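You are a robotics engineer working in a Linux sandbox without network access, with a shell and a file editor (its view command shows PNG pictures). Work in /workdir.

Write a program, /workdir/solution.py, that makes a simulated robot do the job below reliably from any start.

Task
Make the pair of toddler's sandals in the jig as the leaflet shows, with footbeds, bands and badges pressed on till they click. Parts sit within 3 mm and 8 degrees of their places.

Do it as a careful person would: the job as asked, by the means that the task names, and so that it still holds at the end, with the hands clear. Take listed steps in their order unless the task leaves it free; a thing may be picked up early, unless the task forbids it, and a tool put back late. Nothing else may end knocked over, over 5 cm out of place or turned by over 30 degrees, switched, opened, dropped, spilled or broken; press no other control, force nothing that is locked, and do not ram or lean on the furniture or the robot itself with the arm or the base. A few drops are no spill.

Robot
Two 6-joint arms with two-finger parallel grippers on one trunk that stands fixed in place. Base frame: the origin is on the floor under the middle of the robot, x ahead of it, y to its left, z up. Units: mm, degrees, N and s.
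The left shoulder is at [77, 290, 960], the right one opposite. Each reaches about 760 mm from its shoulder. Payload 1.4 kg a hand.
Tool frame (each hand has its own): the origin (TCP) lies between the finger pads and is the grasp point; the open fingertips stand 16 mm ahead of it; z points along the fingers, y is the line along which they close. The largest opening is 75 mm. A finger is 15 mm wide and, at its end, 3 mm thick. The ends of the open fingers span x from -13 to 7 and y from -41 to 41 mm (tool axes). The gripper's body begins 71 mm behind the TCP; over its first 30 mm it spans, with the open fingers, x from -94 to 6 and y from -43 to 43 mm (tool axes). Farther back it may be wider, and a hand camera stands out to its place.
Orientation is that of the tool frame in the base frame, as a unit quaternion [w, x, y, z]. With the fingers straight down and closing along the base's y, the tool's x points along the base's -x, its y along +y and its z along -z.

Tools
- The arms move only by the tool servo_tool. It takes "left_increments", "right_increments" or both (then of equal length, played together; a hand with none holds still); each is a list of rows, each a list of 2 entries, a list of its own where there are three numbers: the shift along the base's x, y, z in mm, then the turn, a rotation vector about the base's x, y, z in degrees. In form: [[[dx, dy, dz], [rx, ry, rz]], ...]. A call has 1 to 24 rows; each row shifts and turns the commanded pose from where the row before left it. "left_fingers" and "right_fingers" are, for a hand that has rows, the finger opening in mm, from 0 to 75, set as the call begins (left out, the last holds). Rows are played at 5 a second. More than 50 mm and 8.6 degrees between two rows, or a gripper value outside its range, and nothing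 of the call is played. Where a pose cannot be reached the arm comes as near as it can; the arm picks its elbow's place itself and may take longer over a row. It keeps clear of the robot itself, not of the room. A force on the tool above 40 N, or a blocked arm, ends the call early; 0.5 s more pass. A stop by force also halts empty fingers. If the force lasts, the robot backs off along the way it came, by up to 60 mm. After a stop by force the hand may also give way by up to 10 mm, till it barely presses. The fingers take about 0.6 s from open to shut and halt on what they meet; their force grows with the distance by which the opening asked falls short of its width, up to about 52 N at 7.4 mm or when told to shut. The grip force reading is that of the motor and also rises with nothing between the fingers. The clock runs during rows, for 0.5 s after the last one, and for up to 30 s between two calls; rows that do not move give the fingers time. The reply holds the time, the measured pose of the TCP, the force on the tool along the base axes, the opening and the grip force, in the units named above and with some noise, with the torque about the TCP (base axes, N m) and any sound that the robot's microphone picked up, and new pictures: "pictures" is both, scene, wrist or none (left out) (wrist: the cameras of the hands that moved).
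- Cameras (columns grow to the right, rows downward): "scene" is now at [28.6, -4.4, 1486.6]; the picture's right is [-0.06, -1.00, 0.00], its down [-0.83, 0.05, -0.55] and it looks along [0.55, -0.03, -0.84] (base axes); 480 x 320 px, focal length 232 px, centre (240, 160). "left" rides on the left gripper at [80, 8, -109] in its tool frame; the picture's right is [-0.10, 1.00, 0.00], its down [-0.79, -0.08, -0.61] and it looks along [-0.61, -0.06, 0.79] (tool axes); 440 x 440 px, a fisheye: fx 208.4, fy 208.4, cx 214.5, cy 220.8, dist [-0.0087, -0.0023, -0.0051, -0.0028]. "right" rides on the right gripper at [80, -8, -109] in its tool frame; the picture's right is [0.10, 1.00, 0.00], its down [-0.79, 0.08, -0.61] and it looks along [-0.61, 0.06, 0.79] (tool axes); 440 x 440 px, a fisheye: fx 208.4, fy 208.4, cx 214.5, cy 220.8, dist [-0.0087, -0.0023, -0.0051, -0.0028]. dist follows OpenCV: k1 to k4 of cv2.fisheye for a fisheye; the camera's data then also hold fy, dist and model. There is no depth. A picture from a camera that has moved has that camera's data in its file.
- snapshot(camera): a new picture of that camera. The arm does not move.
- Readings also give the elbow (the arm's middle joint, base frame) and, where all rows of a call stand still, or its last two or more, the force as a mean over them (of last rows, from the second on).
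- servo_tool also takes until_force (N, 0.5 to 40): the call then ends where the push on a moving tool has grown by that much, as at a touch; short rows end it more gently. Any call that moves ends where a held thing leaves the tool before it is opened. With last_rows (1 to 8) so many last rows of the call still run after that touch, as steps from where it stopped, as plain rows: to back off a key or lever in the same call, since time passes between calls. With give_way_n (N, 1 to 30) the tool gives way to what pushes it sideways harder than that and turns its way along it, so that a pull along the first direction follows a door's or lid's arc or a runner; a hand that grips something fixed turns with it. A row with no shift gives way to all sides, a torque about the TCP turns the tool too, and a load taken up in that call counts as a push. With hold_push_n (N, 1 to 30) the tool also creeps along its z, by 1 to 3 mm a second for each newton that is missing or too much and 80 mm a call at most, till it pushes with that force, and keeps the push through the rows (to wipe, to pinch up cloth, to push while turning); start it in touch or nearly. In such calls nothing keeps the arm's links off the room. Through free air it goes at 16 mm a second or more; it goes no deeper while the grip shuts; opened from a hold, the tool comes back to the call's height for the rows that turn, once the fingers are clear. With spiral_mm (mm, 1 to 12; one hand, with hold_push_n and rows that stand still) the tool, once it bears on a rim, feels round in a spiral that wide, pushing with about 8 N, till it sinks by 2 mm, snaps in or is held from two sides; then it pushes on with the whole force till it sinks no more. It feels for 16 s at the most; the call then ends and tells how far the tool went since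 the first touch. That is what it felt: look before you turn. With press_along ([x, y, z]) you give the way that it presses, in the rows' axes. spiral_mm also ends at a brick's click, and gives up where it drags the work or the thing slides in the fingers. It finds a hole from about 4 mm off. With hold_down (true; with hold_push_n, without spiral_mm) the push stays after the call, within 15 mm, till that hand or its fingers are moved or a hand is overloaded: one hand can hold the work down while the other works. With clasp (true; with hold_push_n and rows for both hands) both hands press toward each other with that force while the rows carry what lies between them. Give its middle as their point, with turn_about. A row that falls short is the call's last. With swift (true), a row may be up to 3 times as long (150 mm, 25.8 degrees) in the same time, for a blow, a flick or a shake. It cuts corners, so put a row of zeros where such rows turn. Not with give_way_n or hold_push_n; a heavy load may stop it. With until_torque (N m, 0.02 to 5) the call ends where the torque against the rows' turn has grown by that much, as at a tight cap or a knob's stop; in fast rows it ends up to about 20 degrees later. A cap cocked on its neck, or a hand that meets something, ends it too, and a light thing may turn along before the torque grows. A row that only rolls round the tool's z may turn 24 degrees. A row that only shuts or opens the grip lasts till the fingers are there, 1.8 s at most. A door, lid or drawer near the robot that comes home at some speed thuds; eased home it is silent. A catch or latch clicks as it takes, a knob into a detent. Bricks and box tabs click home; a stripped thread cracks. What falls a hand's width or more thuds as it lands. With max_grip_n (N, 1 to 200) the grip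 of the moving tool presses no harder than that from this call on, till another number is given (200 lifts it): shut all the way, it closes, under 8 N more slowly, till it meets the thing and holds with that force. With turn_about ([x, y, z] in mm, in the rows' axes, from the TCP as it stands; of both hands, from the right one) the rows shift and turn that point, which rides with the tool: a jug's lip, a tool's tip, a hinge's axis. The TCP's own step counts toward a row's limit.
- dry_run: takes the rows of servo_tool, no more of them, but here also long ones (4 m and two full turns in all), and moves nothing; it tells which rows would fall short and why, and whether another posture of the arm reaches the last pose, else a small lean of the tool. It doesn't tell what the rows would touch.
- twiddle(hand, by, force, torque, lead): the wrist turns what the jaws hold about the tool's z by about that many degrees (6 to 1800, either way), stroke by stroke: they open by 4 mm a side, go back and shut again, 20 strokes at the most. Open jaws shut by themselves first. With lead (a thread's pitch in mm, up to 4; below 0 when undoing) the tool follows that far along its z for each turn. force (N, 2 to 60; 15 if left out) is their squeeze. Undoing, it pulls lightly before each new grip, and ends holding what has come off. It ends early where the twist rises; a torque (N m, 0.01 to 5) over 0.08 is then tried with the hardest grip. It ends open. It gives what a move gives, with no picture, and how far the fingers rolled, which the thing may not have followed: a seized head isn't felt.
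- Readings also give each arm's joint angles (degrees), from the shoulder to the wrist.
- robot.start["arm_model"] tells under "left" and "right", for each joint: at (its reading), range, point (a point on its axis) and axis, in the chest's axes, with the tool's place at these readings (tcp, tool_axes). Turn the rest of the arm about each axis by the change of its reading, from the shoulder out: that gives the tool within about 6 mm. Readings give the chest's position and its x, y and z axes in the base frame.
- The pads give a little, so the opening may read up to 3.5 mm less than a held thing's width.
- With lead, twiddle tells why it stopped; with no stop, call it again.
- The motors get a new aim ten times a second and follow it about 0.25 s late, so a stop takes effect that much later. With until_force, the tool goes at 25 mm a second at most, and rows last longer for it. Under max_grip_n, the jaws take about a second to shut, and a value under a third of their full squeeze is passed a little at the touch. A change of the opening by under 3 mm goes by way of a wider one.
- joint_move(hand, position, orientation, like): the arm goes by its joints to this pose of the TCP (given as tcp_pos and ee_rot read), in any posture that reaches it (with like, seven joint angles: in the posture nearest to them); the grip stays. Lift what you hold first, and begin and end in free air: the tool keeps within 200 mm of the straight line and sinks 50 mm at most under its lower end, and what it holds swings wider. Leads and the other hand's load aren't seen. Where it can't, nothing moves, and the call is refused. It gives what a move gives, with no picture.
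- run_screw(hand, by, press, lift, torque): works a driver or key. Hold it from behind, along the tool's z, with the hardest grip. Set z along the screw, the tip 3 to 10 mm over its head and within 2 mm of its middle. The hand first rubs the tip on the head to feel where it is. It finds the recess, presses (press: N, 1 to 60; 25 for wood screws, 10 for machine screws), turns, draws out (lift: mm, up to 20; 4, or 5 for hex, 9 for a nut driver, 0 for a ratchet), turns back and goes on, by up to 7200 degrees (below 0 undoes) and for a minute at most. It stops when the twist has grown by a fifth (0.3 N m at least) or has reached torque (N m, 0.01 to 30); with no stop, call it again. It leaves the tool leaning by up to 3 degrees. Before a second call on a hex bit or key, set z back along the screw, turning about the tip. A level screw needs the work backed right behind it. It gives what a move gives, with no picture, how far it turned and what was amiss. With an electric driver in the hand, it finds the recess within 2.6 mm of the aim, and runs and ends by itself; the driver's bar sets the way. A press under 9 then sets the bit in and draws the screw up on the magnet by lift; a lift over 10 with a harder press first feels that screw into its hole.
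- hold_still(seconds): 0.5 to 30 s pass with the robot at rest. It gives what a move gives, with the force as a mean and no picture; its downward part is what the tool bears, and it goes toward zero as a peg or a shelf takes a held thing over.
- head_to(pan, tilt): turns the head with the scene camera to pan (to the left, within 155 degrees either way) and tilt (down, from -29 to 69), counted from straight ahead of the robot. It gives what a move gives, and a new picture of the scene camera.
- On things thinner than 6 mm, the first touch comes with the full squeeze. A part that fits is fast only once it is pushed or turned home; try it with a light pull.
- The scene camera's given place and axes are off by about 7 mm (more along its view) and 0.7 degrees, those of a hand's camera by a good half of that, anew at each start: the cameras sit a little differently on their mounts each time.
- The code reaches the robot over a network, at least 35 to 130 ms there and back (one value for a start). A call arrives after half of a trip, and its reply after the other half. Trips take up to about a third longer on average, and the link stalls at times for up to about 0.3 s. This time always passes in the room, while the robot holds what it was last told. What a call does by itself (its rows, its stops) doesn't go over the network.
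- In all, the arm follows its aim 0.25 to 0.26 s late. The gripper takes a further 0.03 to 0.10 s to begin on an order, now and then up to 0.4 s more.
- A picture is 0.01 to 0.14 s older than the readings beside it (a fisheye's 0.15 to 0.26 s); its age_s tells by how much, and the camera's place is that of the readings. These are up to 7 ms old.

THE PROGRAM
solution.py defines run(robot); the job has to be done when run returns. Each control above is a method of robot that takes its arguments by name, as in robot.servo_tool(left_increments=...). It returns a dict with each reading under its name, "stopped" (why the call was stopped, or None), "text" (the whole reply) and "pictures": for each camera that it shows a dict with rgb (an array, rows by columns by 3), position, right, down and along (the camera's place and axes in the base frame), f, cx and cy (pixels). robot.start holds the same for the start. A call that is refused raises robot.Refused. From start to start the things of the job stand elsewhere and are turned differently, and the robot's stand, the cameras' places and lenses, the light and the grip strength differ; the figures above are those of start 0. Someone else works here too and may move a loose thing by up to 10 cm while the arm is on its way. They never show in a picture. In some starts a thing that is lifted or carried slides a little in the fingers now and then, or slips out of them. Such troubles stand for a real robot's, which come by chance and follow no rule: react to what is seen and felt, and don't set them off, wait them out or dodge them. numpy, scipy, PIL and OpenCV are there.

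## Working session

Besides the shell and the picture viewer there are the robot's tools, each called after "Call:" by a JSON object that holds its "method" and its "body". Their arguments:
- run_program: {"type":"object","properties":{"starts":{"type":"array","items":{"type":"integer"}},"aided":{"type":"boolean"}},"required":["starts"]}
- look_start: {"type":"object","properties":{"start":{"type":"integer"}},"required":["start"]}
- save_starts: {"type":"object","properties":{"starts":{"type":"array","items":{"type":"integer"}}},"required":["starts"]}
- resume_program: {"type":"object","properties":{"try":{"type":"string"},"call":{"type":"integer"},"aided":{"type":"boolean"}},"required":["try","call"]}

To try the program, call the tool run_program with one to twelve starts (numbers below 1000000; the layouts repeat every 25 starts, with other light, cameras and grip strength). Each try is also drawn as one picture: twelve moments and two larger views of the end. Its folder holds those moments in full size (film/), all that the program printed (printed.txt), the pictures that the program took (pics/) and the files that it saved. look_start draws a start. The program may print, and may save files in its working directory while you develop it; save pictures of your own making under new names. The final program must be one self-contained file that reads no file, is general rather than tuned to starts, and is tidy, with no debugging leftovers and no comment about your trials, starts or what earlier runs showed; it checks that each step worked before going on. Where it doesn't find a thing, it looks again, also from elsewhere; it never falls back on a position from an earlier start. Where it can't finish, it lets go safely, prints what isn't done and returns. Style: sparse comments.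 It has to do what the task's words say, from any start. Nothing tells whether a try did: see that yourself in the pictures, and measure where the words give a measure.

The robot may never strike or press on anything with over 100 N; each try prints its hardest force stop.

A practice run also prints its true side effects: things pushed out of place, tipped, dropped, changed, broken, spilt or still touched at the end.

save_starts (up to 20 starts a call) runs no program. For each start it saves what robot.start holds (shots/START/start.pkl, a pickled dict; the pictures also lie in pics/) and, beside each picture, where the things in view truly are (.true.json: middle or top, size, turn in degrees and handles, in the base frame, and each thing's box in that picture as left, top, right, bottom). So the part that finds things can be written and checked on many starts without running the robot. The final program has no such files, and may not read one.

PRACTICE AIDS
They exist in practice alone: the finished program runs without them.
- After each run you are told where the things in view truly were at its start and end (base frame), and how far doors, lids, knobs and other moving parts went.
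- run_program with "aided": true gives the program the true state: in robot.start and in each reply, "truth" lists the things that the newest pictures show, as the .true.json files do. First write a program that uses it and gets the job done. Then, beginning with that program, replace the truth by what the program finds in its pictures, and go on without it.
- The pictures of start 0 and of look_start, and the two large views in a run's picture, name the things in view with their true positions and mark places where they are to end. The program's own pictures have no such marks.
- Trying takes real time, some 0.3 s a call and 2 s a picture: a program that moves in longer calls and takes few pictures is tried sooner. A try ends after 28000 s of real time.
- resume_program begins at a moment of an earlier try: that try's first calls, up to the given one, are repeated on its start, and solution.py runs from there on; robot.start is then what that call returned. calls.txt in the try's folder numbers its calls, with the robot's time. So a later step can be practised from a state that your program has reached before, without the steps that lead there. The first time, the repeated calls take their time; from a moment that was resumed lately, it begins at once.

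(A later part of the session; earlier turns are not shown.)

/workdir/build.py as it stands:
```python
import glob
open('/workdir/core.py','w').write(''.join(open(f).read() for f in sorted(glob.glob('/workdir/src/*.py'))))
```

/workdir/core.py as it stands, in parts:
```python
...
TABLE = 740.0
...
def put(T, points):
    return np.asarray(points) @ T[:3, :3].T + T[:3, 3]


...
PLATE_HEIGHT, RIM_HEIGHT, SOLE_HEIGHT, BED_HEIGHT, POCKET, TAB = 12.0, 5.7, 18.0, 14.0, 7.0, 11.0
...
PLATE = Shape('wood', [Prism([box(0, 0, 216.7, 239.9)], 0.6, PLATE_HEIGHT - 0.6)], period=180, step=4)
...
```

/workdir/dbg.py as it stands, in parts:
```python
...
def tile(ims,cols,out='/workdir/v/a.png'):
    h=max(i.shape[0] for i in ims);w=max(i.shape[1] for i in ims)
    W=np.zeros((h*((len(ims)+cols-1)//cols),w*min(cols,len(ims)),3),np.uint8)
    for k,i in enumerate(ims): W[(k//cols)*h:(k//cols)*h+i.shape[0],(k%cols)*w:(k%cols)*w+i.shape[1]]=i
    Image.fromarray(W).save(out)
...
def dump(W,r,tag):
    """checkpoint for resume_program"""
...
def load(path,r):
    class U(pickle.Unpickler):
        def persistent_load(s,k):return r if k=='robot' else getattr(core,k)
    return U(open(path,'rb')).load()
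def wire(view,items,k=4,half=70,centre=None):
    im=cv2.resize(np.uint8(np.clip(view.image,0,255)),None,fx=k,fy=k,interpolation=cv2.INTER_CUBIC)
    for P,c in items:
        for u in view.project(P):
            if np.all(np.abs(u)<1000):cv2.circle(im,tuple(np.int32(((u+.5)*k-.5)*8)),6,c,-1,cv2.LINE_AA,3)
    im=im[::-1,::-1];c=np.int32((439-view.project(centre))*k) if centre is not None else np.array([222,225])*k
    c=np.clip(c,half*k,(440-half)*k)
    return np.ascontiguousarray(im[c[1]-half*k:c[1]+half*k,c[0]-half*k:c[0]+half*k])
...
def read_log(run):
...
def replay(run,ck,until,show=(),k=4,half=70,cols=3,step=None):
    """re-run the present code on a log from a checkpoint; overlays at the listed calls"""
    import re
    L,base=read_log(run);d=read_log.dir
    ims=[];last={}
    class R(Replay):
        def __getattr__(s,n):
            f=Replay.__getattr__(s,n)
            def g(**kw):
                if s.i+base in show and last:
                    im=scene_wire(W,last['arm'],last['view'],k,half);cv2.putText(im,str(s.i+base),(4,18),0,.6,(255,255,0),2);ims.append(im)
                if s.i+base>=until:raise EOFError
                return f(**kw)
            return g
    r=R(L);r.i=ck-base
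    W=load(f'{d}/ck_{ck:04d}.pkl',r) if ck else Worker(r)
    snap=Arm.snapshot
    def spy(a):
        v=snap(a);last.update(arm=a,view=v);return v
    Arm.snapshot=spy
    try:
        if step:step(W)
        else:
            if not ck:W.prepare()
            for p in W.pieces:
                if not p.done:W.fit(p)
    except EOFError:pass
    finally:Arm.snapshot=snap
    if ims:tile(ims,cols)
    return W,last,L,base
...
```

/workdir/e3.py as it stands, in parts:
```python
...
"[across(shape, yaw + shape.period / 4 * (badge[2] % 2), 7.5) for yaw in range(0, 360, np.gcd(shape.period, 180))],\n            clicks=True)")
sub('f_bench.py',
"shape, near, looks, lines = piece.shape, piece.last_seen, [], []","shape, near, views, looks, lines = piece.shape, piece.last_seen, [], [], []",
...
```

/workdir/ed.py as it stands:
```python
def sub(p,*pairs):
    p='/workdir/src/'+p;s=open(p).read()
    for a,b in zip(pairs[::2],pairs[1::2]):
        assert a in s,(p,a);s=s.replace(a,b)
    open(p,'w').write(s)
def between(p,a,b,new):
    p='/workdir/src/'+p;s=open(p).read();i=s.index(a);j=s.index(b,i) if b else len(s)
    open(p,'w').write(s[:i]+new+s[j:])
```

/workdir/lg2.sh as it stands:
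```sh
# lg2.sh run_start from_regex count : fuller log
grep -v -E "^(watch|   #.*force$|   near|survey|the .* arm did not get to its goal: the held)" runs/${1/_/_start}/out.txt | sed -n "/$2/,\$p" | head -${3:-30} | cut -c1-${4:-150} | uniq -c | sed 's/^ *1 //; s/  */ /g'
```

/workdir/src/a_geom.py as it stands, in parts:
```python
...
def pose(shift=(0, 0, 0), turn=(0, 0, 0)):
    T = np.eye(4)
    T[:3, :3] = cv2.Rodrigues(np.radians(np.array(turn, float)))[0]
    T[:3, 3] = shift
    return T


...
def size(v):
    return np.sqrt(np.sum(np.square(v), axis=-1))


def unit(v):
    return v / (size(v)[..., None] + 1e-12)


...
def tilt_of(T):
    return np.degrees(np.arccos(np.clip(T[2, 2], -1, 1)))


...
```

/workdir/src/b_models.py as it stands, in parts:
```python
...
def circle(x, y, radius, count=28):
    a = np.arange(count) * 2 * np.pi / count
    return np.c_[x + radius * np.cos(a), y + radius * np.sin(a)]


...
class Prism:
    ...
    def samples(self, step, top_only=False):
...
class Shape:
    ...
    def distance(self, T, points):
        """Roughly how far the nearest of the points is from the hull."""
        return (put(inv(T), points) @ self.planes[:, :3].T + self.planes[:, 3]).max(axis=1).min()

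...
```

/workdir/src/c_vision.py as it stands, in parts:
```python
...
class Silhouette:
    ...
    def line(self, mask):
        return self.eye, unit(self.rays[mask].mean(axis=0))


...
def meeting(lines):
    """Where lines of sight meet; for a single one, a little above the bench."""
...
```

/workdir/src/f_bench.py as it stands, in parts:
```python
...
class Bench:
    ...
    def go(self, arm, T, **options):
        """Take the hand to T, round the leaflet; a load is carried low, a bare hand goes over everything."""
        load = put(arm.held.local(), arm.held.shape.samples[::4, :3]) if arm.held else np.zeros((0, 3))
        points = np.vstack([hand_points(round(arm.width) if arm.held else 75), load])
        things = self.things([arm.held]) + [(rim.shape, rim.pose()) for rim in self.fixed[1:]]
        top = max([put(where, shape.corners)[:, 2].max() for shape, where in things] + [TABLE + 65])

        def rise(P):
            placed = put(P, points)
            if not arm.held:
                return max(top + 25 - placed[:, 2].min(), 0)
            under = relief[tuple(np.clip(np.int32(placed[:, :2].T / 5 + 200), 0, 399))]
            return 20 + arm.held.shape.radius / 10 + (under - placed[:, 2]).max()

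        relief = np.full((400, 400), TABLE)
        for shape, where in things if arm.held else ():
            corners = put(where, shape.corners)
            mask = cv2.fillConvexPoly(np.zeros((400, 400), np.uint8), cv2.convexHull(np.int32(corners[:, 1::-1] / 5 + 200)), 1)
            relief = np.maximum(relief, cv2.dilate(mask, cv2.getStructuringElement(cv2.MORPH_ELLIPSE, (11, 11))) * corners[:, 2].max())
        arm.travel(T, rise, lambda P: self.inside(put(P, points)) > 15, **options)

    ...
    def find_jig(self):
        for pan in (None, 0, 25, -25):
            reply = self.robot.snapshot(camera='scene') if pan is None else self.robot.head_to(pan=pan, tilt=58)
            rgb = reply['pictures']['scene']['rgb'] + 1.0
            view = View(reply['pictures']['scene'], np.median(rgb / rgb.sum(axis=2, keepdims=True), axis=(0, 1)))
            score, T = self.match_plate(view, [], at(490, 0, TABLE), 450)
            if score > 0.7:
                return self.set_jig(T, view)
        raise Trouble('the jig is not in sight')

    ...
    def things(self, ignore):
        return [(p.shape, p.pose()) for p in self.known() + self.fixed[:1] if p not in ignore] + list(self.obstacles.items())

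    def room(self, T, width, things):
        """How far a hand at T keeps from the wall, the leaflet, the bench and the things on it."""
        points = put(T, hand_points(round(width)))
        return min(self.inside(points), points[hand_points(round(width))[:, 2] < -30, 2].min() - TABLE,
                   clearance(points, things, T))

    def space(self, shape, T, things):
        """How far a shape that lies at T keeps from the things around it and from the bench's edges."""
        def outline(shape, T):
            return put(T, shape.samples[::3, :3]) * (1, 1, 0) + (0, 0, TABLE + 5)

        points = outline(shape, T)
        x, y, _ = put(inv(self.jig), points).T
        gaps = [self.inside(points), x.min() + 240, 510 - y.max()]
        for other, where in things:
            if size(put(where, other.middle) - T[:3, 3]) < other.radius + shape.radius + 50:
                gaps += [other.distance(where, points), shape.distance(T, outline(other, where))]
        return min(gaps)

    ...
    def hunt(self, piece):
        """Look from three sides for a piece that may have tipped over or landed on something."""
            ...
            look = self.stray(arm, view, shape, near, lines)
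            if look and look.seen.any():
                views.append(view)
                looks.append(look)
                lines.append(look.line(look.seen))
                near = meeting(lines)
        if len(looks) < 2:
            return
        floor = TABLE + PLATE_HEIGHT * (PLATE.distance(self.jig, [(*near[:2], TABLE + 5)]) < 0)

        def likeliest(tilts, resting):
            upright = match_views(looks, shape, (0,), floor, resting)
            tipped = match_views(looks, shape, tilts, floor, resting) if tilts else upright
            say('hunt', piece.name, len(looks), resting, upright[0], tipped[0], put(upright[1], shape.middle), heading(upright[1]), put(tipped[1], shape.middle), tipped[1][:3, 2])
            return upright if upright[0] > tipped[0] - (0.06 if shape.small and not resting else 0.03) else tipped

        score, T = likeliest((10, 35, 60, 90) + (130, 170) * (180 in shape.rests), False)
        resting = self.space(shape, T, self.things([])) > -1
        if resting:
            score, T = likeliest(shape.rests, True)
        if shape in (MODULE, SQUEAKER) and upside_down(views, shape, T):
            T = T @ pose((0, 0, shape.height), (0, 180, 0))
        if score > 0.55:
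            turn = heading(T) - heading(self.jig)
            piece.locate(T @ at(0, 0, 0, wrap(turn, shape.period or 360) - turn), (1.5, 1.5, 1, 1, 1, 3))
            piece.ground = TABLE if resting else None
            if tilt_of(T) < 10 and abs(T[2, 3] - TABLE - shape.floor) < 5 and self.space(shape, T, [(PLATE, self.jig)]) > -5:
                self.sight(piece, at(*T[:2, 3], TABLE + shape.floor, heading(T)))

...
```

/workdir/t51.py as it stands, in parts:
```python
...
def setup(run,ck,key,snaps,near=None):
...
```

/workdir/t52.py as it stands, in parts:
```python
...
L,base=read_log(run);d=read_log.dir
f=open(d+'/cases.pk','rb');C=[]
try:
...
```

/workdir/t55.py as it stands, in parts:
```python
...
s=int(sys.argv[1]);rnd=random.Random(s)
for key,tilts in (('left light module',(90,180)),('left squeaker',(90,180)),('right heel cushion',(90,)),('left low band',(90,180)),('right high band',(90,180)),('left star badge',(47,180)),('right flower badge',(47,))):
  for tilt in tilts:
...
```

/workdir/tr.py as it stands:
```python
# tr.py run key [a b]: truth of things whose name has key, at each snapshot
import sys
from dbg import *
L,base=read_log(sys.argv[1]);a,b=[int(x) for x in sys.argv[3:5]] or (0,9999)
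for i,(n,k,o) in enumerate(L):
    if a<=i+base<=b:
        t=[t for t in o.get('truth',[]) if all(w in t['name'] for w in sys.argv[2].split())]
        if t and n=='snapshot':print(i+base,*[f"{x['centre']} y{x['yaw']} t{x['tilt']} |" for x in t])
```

```bash
cd /workdir; cat > e4.py <<'E'
from ed import *
sub('f_bench.py',
'''    def space(self, shape, T, things):
        """How far a shape that lies at T keeps from the things around it and from the bench's edges."""
        def outline(shape, T):
            return put(T, shape.samples[::3, :3]) * (1, 1, 0) + (0, 0, TABLE + 5)
''','''    def space(self, shape, T, things, floor=TABLE):
        """How far a shape that lies at T keeps from the things around it and from the bench's edges."""
        def outline(shape, T):
            return put(T, shape.samples[::3, :3]) * (1, 1, 0) + (0, 0, floor + 4)
''',
'''        resting = self.space(shape, T, self.things([])) > -1
''','''        resting = self.space(shape, T, self.things(self.fixed[:floor != TABLE]), floor) > -1
''',
"piece.ground = TABLE if resting else None","piece.ground = TABLE if resting and floor == TABLE else None",
"        floor = TABLE + PLATE_HEIGHT * (PLATE.distance(self.jig, [(*near[:2], TABLE + 5)]) < 0)\n",
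"        on_plate = int(PLATE.distance(self.jig, [(*near[:2], TABLE + 5)]) < 0)\n        floor = TABLE + PLATE_HEIGHT * on_plate\n",
"self.things(self.fixed[:floor != TABLE]), floor) > -1","self.things(self.fixed[:on_plate]) + self.rims(), floor) > -1",
"resting and floor == TABLE else","resting and not on_plate else",
"things = self.things([arm.held]) + [(rim.shape, rim.pose()) for rim in self.fixed[1:]]","things = self.things([arm.held]) + self.rims()",
"    def room(self","    def rims(self):\n        return [(rim.shape, rim.pose()) for rim in self.fixed[1:]]\n\n    def room(self")
E
python3 e4.py; python3 build.py; cat > t56.py <<'E'
# top/bottom check on recorded hunts
from t51 import *
import t51
cases=[('031_218','029_218',127,'left light module'),('033_224','029_224',193,'left squeaker')]
S=[]
for run,src,ck,key in cases[int(sys.argv[1]):int(sys.argv[1])+1]:
    L,base=read_log(run);d=read_log.dir;f=open(d+'/cases.pk','rb');C=[]
    try:
        while 1:C.append(pickle.load(f))
    except EOFError:pass
    if not os.path.exists(f'{d}/ck_{ck:04d}.pkl'):os.system(f'cp runs/{src.replace("_","_start")}/ck_{ck:04d}.pkl {d}/')
    for c in C:
        sn=[i+base for i in range(1,c['i']-base+1) if L[i][0]=='snapshot'][-4:]
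        near=meeting([l.line(l.seen) for l in c['looks']])
        W,p,views,_=setup(run,ck,key,sn,near)
        def ud(views,shape,T):S.append((views,shape,T));return False
        core.upside_down=ud;W.hunt(p)
        print('TRUE',[(t['centre'],t['tilt'],t['yaw']) for t in L[sn[-1]-base][2]['truth'] if key.split()[-1] in t['name'] and size(t['centre']-near)<40])
pickle.dump(S,open(f'ud{sys.argv[1]}.pkl','wb'))
E
export OMP_NUM_THREADS=1; (python3 t56.py 0 > h1.txt 2>&1) & (python3 t56.py 1 > h2.txt 2>&1); wait; cat h1.txt h2.txt | grep -v "^watch\|checkp" | cut -c1-150; cat > t57.py <<'E'
from dbg import *
ims=[]
for f in ('ud0.pkl','ud1.pkl'):
  for views,shape,T in pickle.load(open(f,'rb')):
    if 30<tilt_of(T)<150:
      for v in views:
        it=[]
        for z,c in((shape.height,(255,0,0)),(0,(0,0,255))):
            if (z>0)==(unit(v.T[:3,3]-T[:3,3])@T[:3,2]>0):it+=[(put(T,np.c_[P,np.full(len(P),z)]),c) for P in(circle(0,0,1,6),circle(0,0,shape.corners[:,0].max()-2.2,12))]
        ims.append(wire(v,it,4,24,put(T,shape.middle)))
tile(ims,8)
E
python3 t57.py
```

```text
hunt left light module 4 False 0.68 0.82 [529.58   7.64 765.75] 47.5 [530.88   8.75 766.28] [0.79 0.49 0.36]
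hunt left light module 4 True 0.68 0.75 [533.64   4.85 759.7 ] 43.0 [531.32   6.74 762.8 ] [0.83 0.56 0.  ]
TRUE [([531.0, 0.0, 763.0], 90, -58.0)]
hunt left light module 4 False 0.84 0.91 [532.1   10.83 761.24] 26.5 [529.46   8.53 764.37] [0.79 0.55 0.25]
hunt left light module 4 True 0.83 0.86 [533.59  11.83 759.7 ] 37.0 [530.76   9.41 762.8 ] [0.78 0.62 0.  ]
TRUE [([531.0, 0.0, 763.0], 90, -58.0)]
hunt left light module 4 False 0.78 0.87 [ 459.78 -315.    751.32] 89.5 [ 459.42 -315.89  752.05] [-0.07 -0.99  0.14]
hunt left light module 4 True 0.77 0.84 [ 461.38 -314.59  747.7 ] 92.5 [ 459.61 -315.82  750.8 ] [0.04 1.   0.  ]
TRUE [([461.0, -322.0, 751.0], 90, 0.0)]
hunt left light module 4 False 0.91 0.93 [ 460.43 -317.05  750.78] 81.5 [ 460.3  -316.95  751.2 ] [-0.1   0.09  0.99]
hunt left light module 4 True 0.9 0.75 [ 461.65 -317.02  747.7 ] 81.5 [ 460.26 -316.93  750.8 ] [0.38 0.92 0.  ]
TRUE [([463.0, -323.0, 748.0], 180, 174.0)]
hunt left light module 4 False 0.71 0.89 [ 464.58 -322.41  755.25] 92.0 [ 462.13 -323.57  758.12] [ 0.2   0.98 -0.02]
hunt left light module 4 True 0.69 0.85 [ 467.42 -322.42  747.7 ] 85.0 [ 463.32 -323.59  754.8 ] [0.25 0.97 0.  ]
TRUE [([464.0, -330.0, 755.0], 90, -33.0)]
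hunt left light module 4 False 0.93 0.95 [ 440.54 -346.62  751.74] -9.0 [ 440.44 -346.27  752.53] [-0.02  0.2   0.98]
hunt left light module 4 True 0.91 0.84 [ 441.82 -347.06  747.7 ] -9.0 [ 440.61 -346.2   750.8 ] [ 0.99 -0.13  0.  ]
TRUE [([443.0, -352.0, 748.0], 0, -99.0)]
hunt left squeaker 4 False 0.75 0.85 [589.74  86.92 748.96] 89.5 [589.88  87.04 749.37] [-0.43  0.89  0.15]
hunt left squeaker 4 True 0.74 0.83 [591.15  87.46 748.  ] 180.0 [591.01  87.01 747.75] [-0.48  0.88  0.  ]
TRUE [([582.0, 85.0, 748.0], 90, 28.0)]
hunt left squeaker 4 False 0.93 0.96 [426.03  97.95 749.18] -10.5 [426.15  97.84 749.71] [-0.05  0.08  1.  ]
hunt left squeaker 4 True 0.92 0.83 [426.63  97.35 748.  ] 6.0 [426.71  97.28 747.75] [0.71 0.7  0.  ]
TRUE [([417.0, 98.0, 748.0], 180, 18.0)]
hunt left squeaker 4 False 0.83 0.95 [ 467.02 -258.74  749.74] 60.0 [ 467.13 -258.72  749.7 ] [-0.01 -1.    0.08]
hunt left squeaker 4 True 0.82 0.91 [ 467.4  -258.69  748.  ] 60.0 [ 468.   -258.75  747.75] [ 0.01 -1.    0.  ]
TRUE [([452.0, -258.0, 748.0], 90, -178.0)]
hunt left squeaker 4 False 0.93 0.93 [ 467.82 -291.71  751.11] 49.0 [ 467.95 -291.67  750.84] [0.   0.01 1.  ]
hunt left squeaker 4 True 0.9 0.83 [ 468.96 -291.74  748.  ] 86.0 [ 469.39 -291.7   747.75] [-0.52 -0.86  0.  ]
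TRUE [([452.0, -291.0, 748.0], 0, 140.0)]
```

View /workdir/v/a.png

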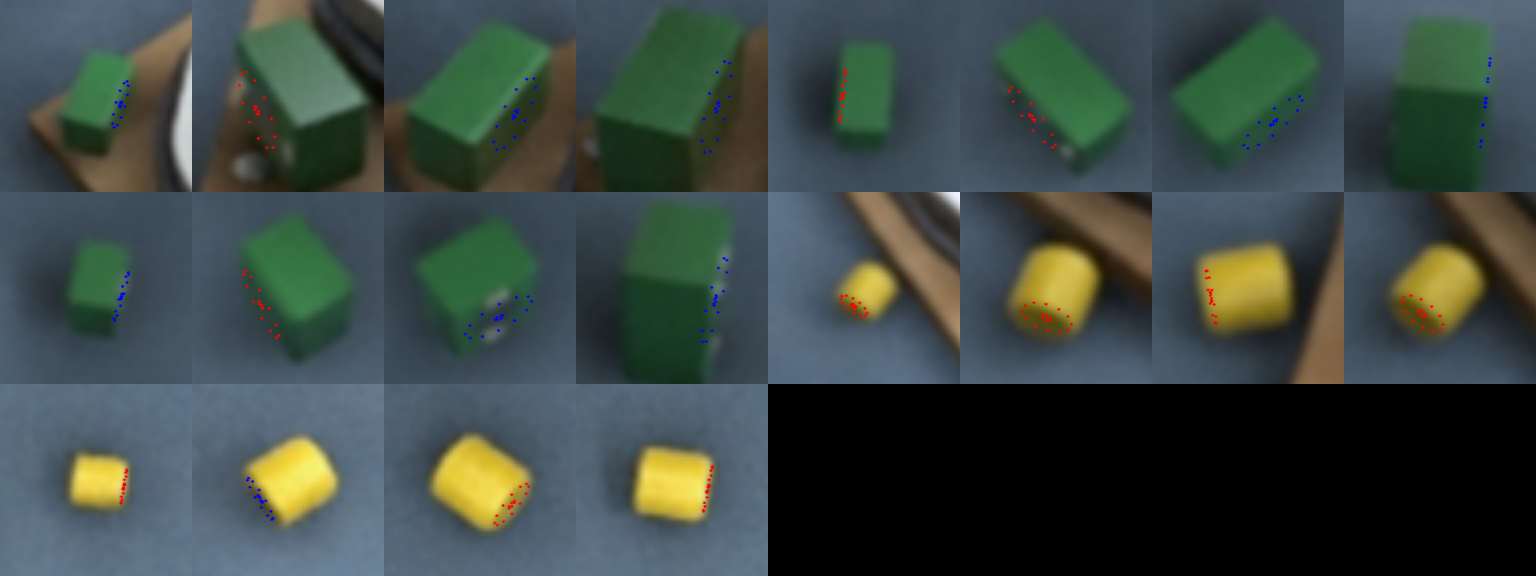

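Call:
{"method": "resume_program", "body": {"try": "029_start209", "call": 477, "aided": true}}

```text
start 209: the program ran to its end; ended at 1401 s after 261 calls; force stops 0; side effects: sandal right badge is still touched; picture: runs/034_start209/film.png
truly, at the start (base frame, mm): left sandal sole middle [415.0, 137.0, 752.0], turned -94.0 degrees; heel cushion middle [246.0, 144.0, 748.0], turned 59.0 degrees; squeaker middle [297.0, -3.0, 748.0], turned 83.0 degrees; light module middle [285.0, 200.0, 748.0], turned 70.0 degrees; right sandal sole middle [415.0, -311.0, 752.0], turned 96.0 degrees; heel cushion middle [518.0, -520.0, 748.0], turned 138.0 degrees; squeaker middle [299.0, -248.0, 748.0], turned -153.0 degrees; light module middle [264.0, -197.0, 748.0], turned 156.0 degrees; left sandal footbed middle [620.0, 258.0, 747.0], turned -178.0 degrees; orange low sandal band middle [338.0, 324.0, 763.0], turned 104.0 degrees; teal high sandal band middle [419.0, 326.0, 769.0], turned 57.0 degrees; yellow star badge middle [265.0, -131.0, 759.0], turned -90.0 degrees; right sandal footbed middle [548.0, -438.0, 747.0], turned -93.0 degrees; teal low sandal band middle [241.0, -308.0, 763.0], turned 91.0 degrees; orange high sandal band middle [275.0, -432.0, 769.0], turned 138.0 degrees; purple flower badge middle [265.0, -70.0, 759.0], turned -90.0 degrees
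truly, at the end (base frame, mm): left sandal sole middle [442.0, -38.0, 764.0], turned -90.0 degrees; right sandal sole middle [442.0, -162.0, 764.0], turned -90.0 degrees; left sandal footbed middle [442.0, -38.0, 777.0], turned -90.0 degrees; orange low sandal band middle [476.0, -37.0, 796.0], turned 90.0 degrees; teal high sandal band middle [432.0, -38.0, 802.0], turned 91.0 degrees; yellow star badge middle [432.0, -39.0, 832.0], turned -88.0 degrees; right sandal footbed middle [442.0, -162.0, 777.0], turned -89.0 degrees; teal low sandal band middle [477.0, -162.0, 796.0], turned 90.0 degrees; orange high sandal band middle [433.0, -162.0, 802.0], turned 91.0 degrees; purple flower badge middle [433.0, -159.0, 866.0], turned 9.0 degrees; leaflet middle [678.0, -66.0, 873.0], turned -87.0 degrees; sealer handle middle [280.0, -650.0, 751.0], turned -90.0 degrees; clamp strip middle [440.0, -627.0, 753.0], turned 0.0 degrees; timer module middle [277.0, -750.0, 757.0], turned -90.0 degrees; clamp strip middle [440.0, -675.0, 753.0], turned 0.0 degrees; glass cloth cover middle [440.0, -745.0, 749.0], turned 0.0 degrees
```

```bash
cd /workdir; for d in runs/034_*; do echo $d; bash lg2.sh $(basename $d | sed s/start//) "checkpoint" 60 | grep -v "^resight\|^refit" | sed 's/ tint.*//' | cut -c1-140; done; python3 tr.py 034_209 flower 477 800
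```

```text
runs/034_start209
== checkpoint 477
hunt right flower badge 4 False 0.85 0.91 [ 390.25 -112.16 758.5 ] -104.5 [ 391.15 -110.58 761.22] [-0.04 -0.3 -0.95]
hunt right flower badge 4 True 0.84 0.89 [ 389.98 -112.46 759.5 ] -103.0 [ 391.68 -110.5 759.5 ] [-0. -0. -1.]
plan right flower badge left -38 22.0 5 (array([366.04, 73.78, 751.31]), 53, 96)
confirm right flower badge 0.95 [ 391.52 -110.32 759.3 ]
confirm right flower badge 0.99 [ 391.52 -110.3 758.96]
grip 21.0 22.0 [ 0.34 0.12 1.41 0.13 -0.31 0.02]
there is no free spot for the right flower badge
there is no free spot for the right flower badge
hunt right flower badge 4 False 0.66 0.81 [353.38 58.08 748.4 ] -80.0 [355.41 60.13 751.55] [-0.61 -0.78 -0.15]
hunt right flower badge 4 True 0.67 0.76 [354.08 58.29 747.5 ] -77.0 [355.49 59.35 747.67] [-0.57 -0.46 0.68]
confirm right flower badge 0.51 [355.48 59.78 747.5 ]
plan right flower badge left 34 22.0 5 False
confirm right flower badge 0.61 [355.49 59.64 747.29]
touch 0.48
confirm right flower badge 0.64 [355.56 59.49 746.93]
grip 21.6 22.0 [ 0.47 -0.97 1.62 0.42 -0.28 -0.16]
 miss [ 2.19 -2.18 5.23 -0.61 -0.57 0.17] 5.38 [ 3.4 -3.5 2.4] 0 4.26
 miss [-0.32 0.19 5.29 0.08 0.16 0.21] 5.33 [-3.7 4.7 0. ] 0 4.41
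 miss [ 0.67 0.27 4.5 -0.63 -0.71 -0.13] 4.67 [ 2.6 -3.2 3.3] 0 3.52
 miss [ 2.22 -2.6 5.54 -0.24 -0.21 0.13] 5.59 [-3.8 4.6 -0.2] 0 4.61
 miss [-0.51 1.22 4.5 -0.3 -0.21 -0.16] 4.57 [-4.4 5.6 0.4] 0 3.57
 miss [ 2.32 -4.62 4.78 -0.23 -0.14 -0.26] 4.83 [-3. 3.4 -0.7] 0 3.86
 miss [ 1.78 -2.75 3.73 -1.02 -0.43 0.24] 3.93 [-3.6 4.3 -0.4] 0 2.75
 miss [ 0.8 -0.44 4.39 -0.01 -0.1 -0.05] 4.41 [-2.9 4.1 0.3] 0 3.49
 miss [ 0.07 -0.16 3.6 -0.5 -0.4 -0.12] 3.72 [ 2.4 -2.8 3.8] 0 2.65
 pushed [ 1.57 -1.86 0.08 -1.08 -0.89 -0.1 ] 0.33 [-3.3 4. 14.1] 0
inspect right flower badge 0.79 5.79 [-0.51 -0.34 5.71 0.01 0.29 -0.73]
the right flower badge is not home
hunt right flower badge 4 False 0.79 0.85 [ 437.57 -172.6 836.53] -63.0 [ 437.66 -170.13 837.1 ] [ 0.07 -0.82 0.57]
plan right flower badge right 12 22.0 5 False
confirm right flower badge 0.75 [ 437.29 -172.65 836.43]
confirm right flower badge 0.59 [ 437.37 -172.69 836.27]
grip 21.8 22.0 [-0.22 -0.18 0.95 0.02 0.21 0.18]
 miss [-0.25 -1. 6.57 0. 0.14 0.12] 6.59 [-2.3 -0.4 2.3] 0 6.57
 miss [ 0.73 -0.24 7.06 0.06 -0.11 0.06] 7.09 [-0.6 -0.3 3.2] 0 7.04
 miss [-1.43 -0.14 7.46 0.32 -0.33 0.01] 7.55 [-2.3 -0.6 2.9] 0 7.42
 miss [ 0.34 0.75 7.36 0.18 0.35 -0.1 ] 7.44 [-3.4 -1.1 1.4] 0 7.4
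 miss [-2.33 1.09 7.07 0.49 -0.57 0.11] 7.22 [ 0.5 -0.2 2.7] 0 7.01
 miss [ 4.07 0.19 7.83 0.05 -0.01 -0.05] 7.84 [0.7 0.9 3.8] 0 7.82
 miss [-0.01 0.49 6.31 0.07 -0.45 0.18] 6.4 [-0.5 -0.9 3.8] 0 5.83
 miss [ 0.12 0.42 6.65 0.22 -0. -0.05] 6.69 [-2.1 -0.5 1.6] 0 6.22
 miss [-1.28 0.56 6.83 0.27 -0.24 -0.04] 6.9 [-3.4 -1.1 0.4] 0 6.38
 miss [ 1.45 -0.06 7.37 -0.03 0.33 -0.12] 7.43 [1.5 0.9 2.9] 0 6.98
 miss [-2.71 -0.12 7.28 0.14 -0.27 0.06] 7.34 [2.4 0.8 2. ] 0 6.83
 miss [1.84 0.59 7.37 0.27 0.21 0.08] 7.44 [-2.8 -0.7 1.9] 0 6.98
479 [387.0, -103.0, 760.0] y104.0 t180 |
481 [387.0, -103.0, 760.0] y104.0 t180 |
483 [387.0, -103.0, 760.0] y104.0 t180 |
485 [387.0, -103.0, 760.0] y104.0 t180 |
490 [387.0, -103.0, 760.0] y104.0 t180 |
492 [387.0, -103.0, 760.0] y104.0 t180 |
500 [358.0, 77.0, 775.0] y143.0 t97 |
503 [356.0, 73.0, 779.0] y142.0 t96 |
506 [353.0, 67.0, 779.0] y141.0 t96 |
513 [352.0, 68.0, 750.0] y141.0 t90 |
515 [352.0, 68.0, 750.0] y141.0 t90 |
517 [352.0, 68.0, 750.0] y141.0 t90 |
519 [352.0, 68.0, 750.0] y141.0 t90 |
521 [352.0, 68.0, 750.0] y141.0 t90 |
523 [352.0, 68.0, 750.0] y141.0 t90 |
527 [352.0, 68.0, 750.0] y141.0 t90 |
532 [432.0, -161.0, 864.0] y-145.0 t42 |
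534 [429.0, -160.0, 845.0] y-146.0 t42 |
566 [429.0, -162.0, 845.0] y-150.0 t43 |
568 [431.0, -158.0, 846.0] y-149.0 t42 |
593 [432.0, -163.0, 837.0] y-147.0 t38 |
596 [432.0, -163.0, 837.0] y-147.0 t38 |
598 [432.0, -163.0, 837.0] y-147.0 t38 |
600 [432.0, -163.0, 837.0] y-147.0 t38 |
602 [432.0, -163.0, 837.0] y-147.0 t38 |
604 [432.0, -163.0, 837.0] y-147.0 t38 |
606 [432.0, -163.0, 837.0] y-147.0 t38 |
612 [430.0, -166.0, 856.0] y-139.0 t37 |
614 [430.0, -159.0, 845.0] y-138.0 t38 |
640 [434.0, -160.0, 848.0] y-135.0 t45 |
642 [430.0, -162.0, 842.0] y-135.0 t45 |
671 [433.0, -159.0, 849.0] y-135.0 t46 |
673 [429.0, -160.0, 842.0] y-135.0 t45 |
680 [430.0, -159.0, 837.0] y-134.0 t45 |
682 [430.0, -159.0, 837.0] y-134.0 t45 |
693 [395.0, -110.0, 760.0] y171.0 t180 |
695 [395.0, -110.0, 760.0] y171.0 t180 |
697 [395.0, -110.0, 760.0] y171.0 t180 |
699 [395.0, -110.0, 760.0] y171.0 t180 |
701 [395.0, -110.0, 760.0] y171.0 t180 |
704 [395.0, -110.0, 760.0] y171.0 t180 |
706 [395.0, -110.0, 760.0] y171.0 t180 |
713 [369.0, 87.0, 777.0] y143.0 t90 |
720 [357.0, 93.0, 751.0] y142.0 t90 |
722 [357.0, 93.0, 751.0] y142.0 t90 |
724 [357.0, 93.0, 751.0] y142.0 t90 |
726 [357.0, 93.0, 751.0] y142.0 t90 |
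728 [357.0, 93.0, 751.0] y142.0 t90 |
732 [357.0, 93.0, 751.0] y142.0 t90 |
738 [433.0, -159.0, 866.0] y9.0 t43 |
```

```bash
cd /workdir && wc -l src/*.py core.py && cat build.py && cat ed.py
```

```text
   158 src/a_geom.py
   210 src/b_models.py
   379 src/c_vision.py
   248 src/d_arm.py
   115 src/e_parts.py
   405 src/f_bench.py
   183 src/g_plan.py
   365 src/h_work.py
  2063 core.py
  4126 total
import glob
open('/workdir/core.py','w').write(''.join(open(f).read() for f in sorted(glob.glob('/workdir/src/*.py'))))
def sub(p,*pairs):
    p='/workdir/src/'+p;s=open(p).read()
    for a,b in zip(pairs[::2],pairs[1::2]):
        assert a in s,(p,a);s=s.replace(a,b)
    open(p,'w').write(s)
def between(p,a,b,new):
    p='/workdir/src/'+p;s=open(p).read();i=s.index(a);j=s.index(b,i) if b else len(s)
    open(p,'w').write(s[:i]+new+s[j:])
```

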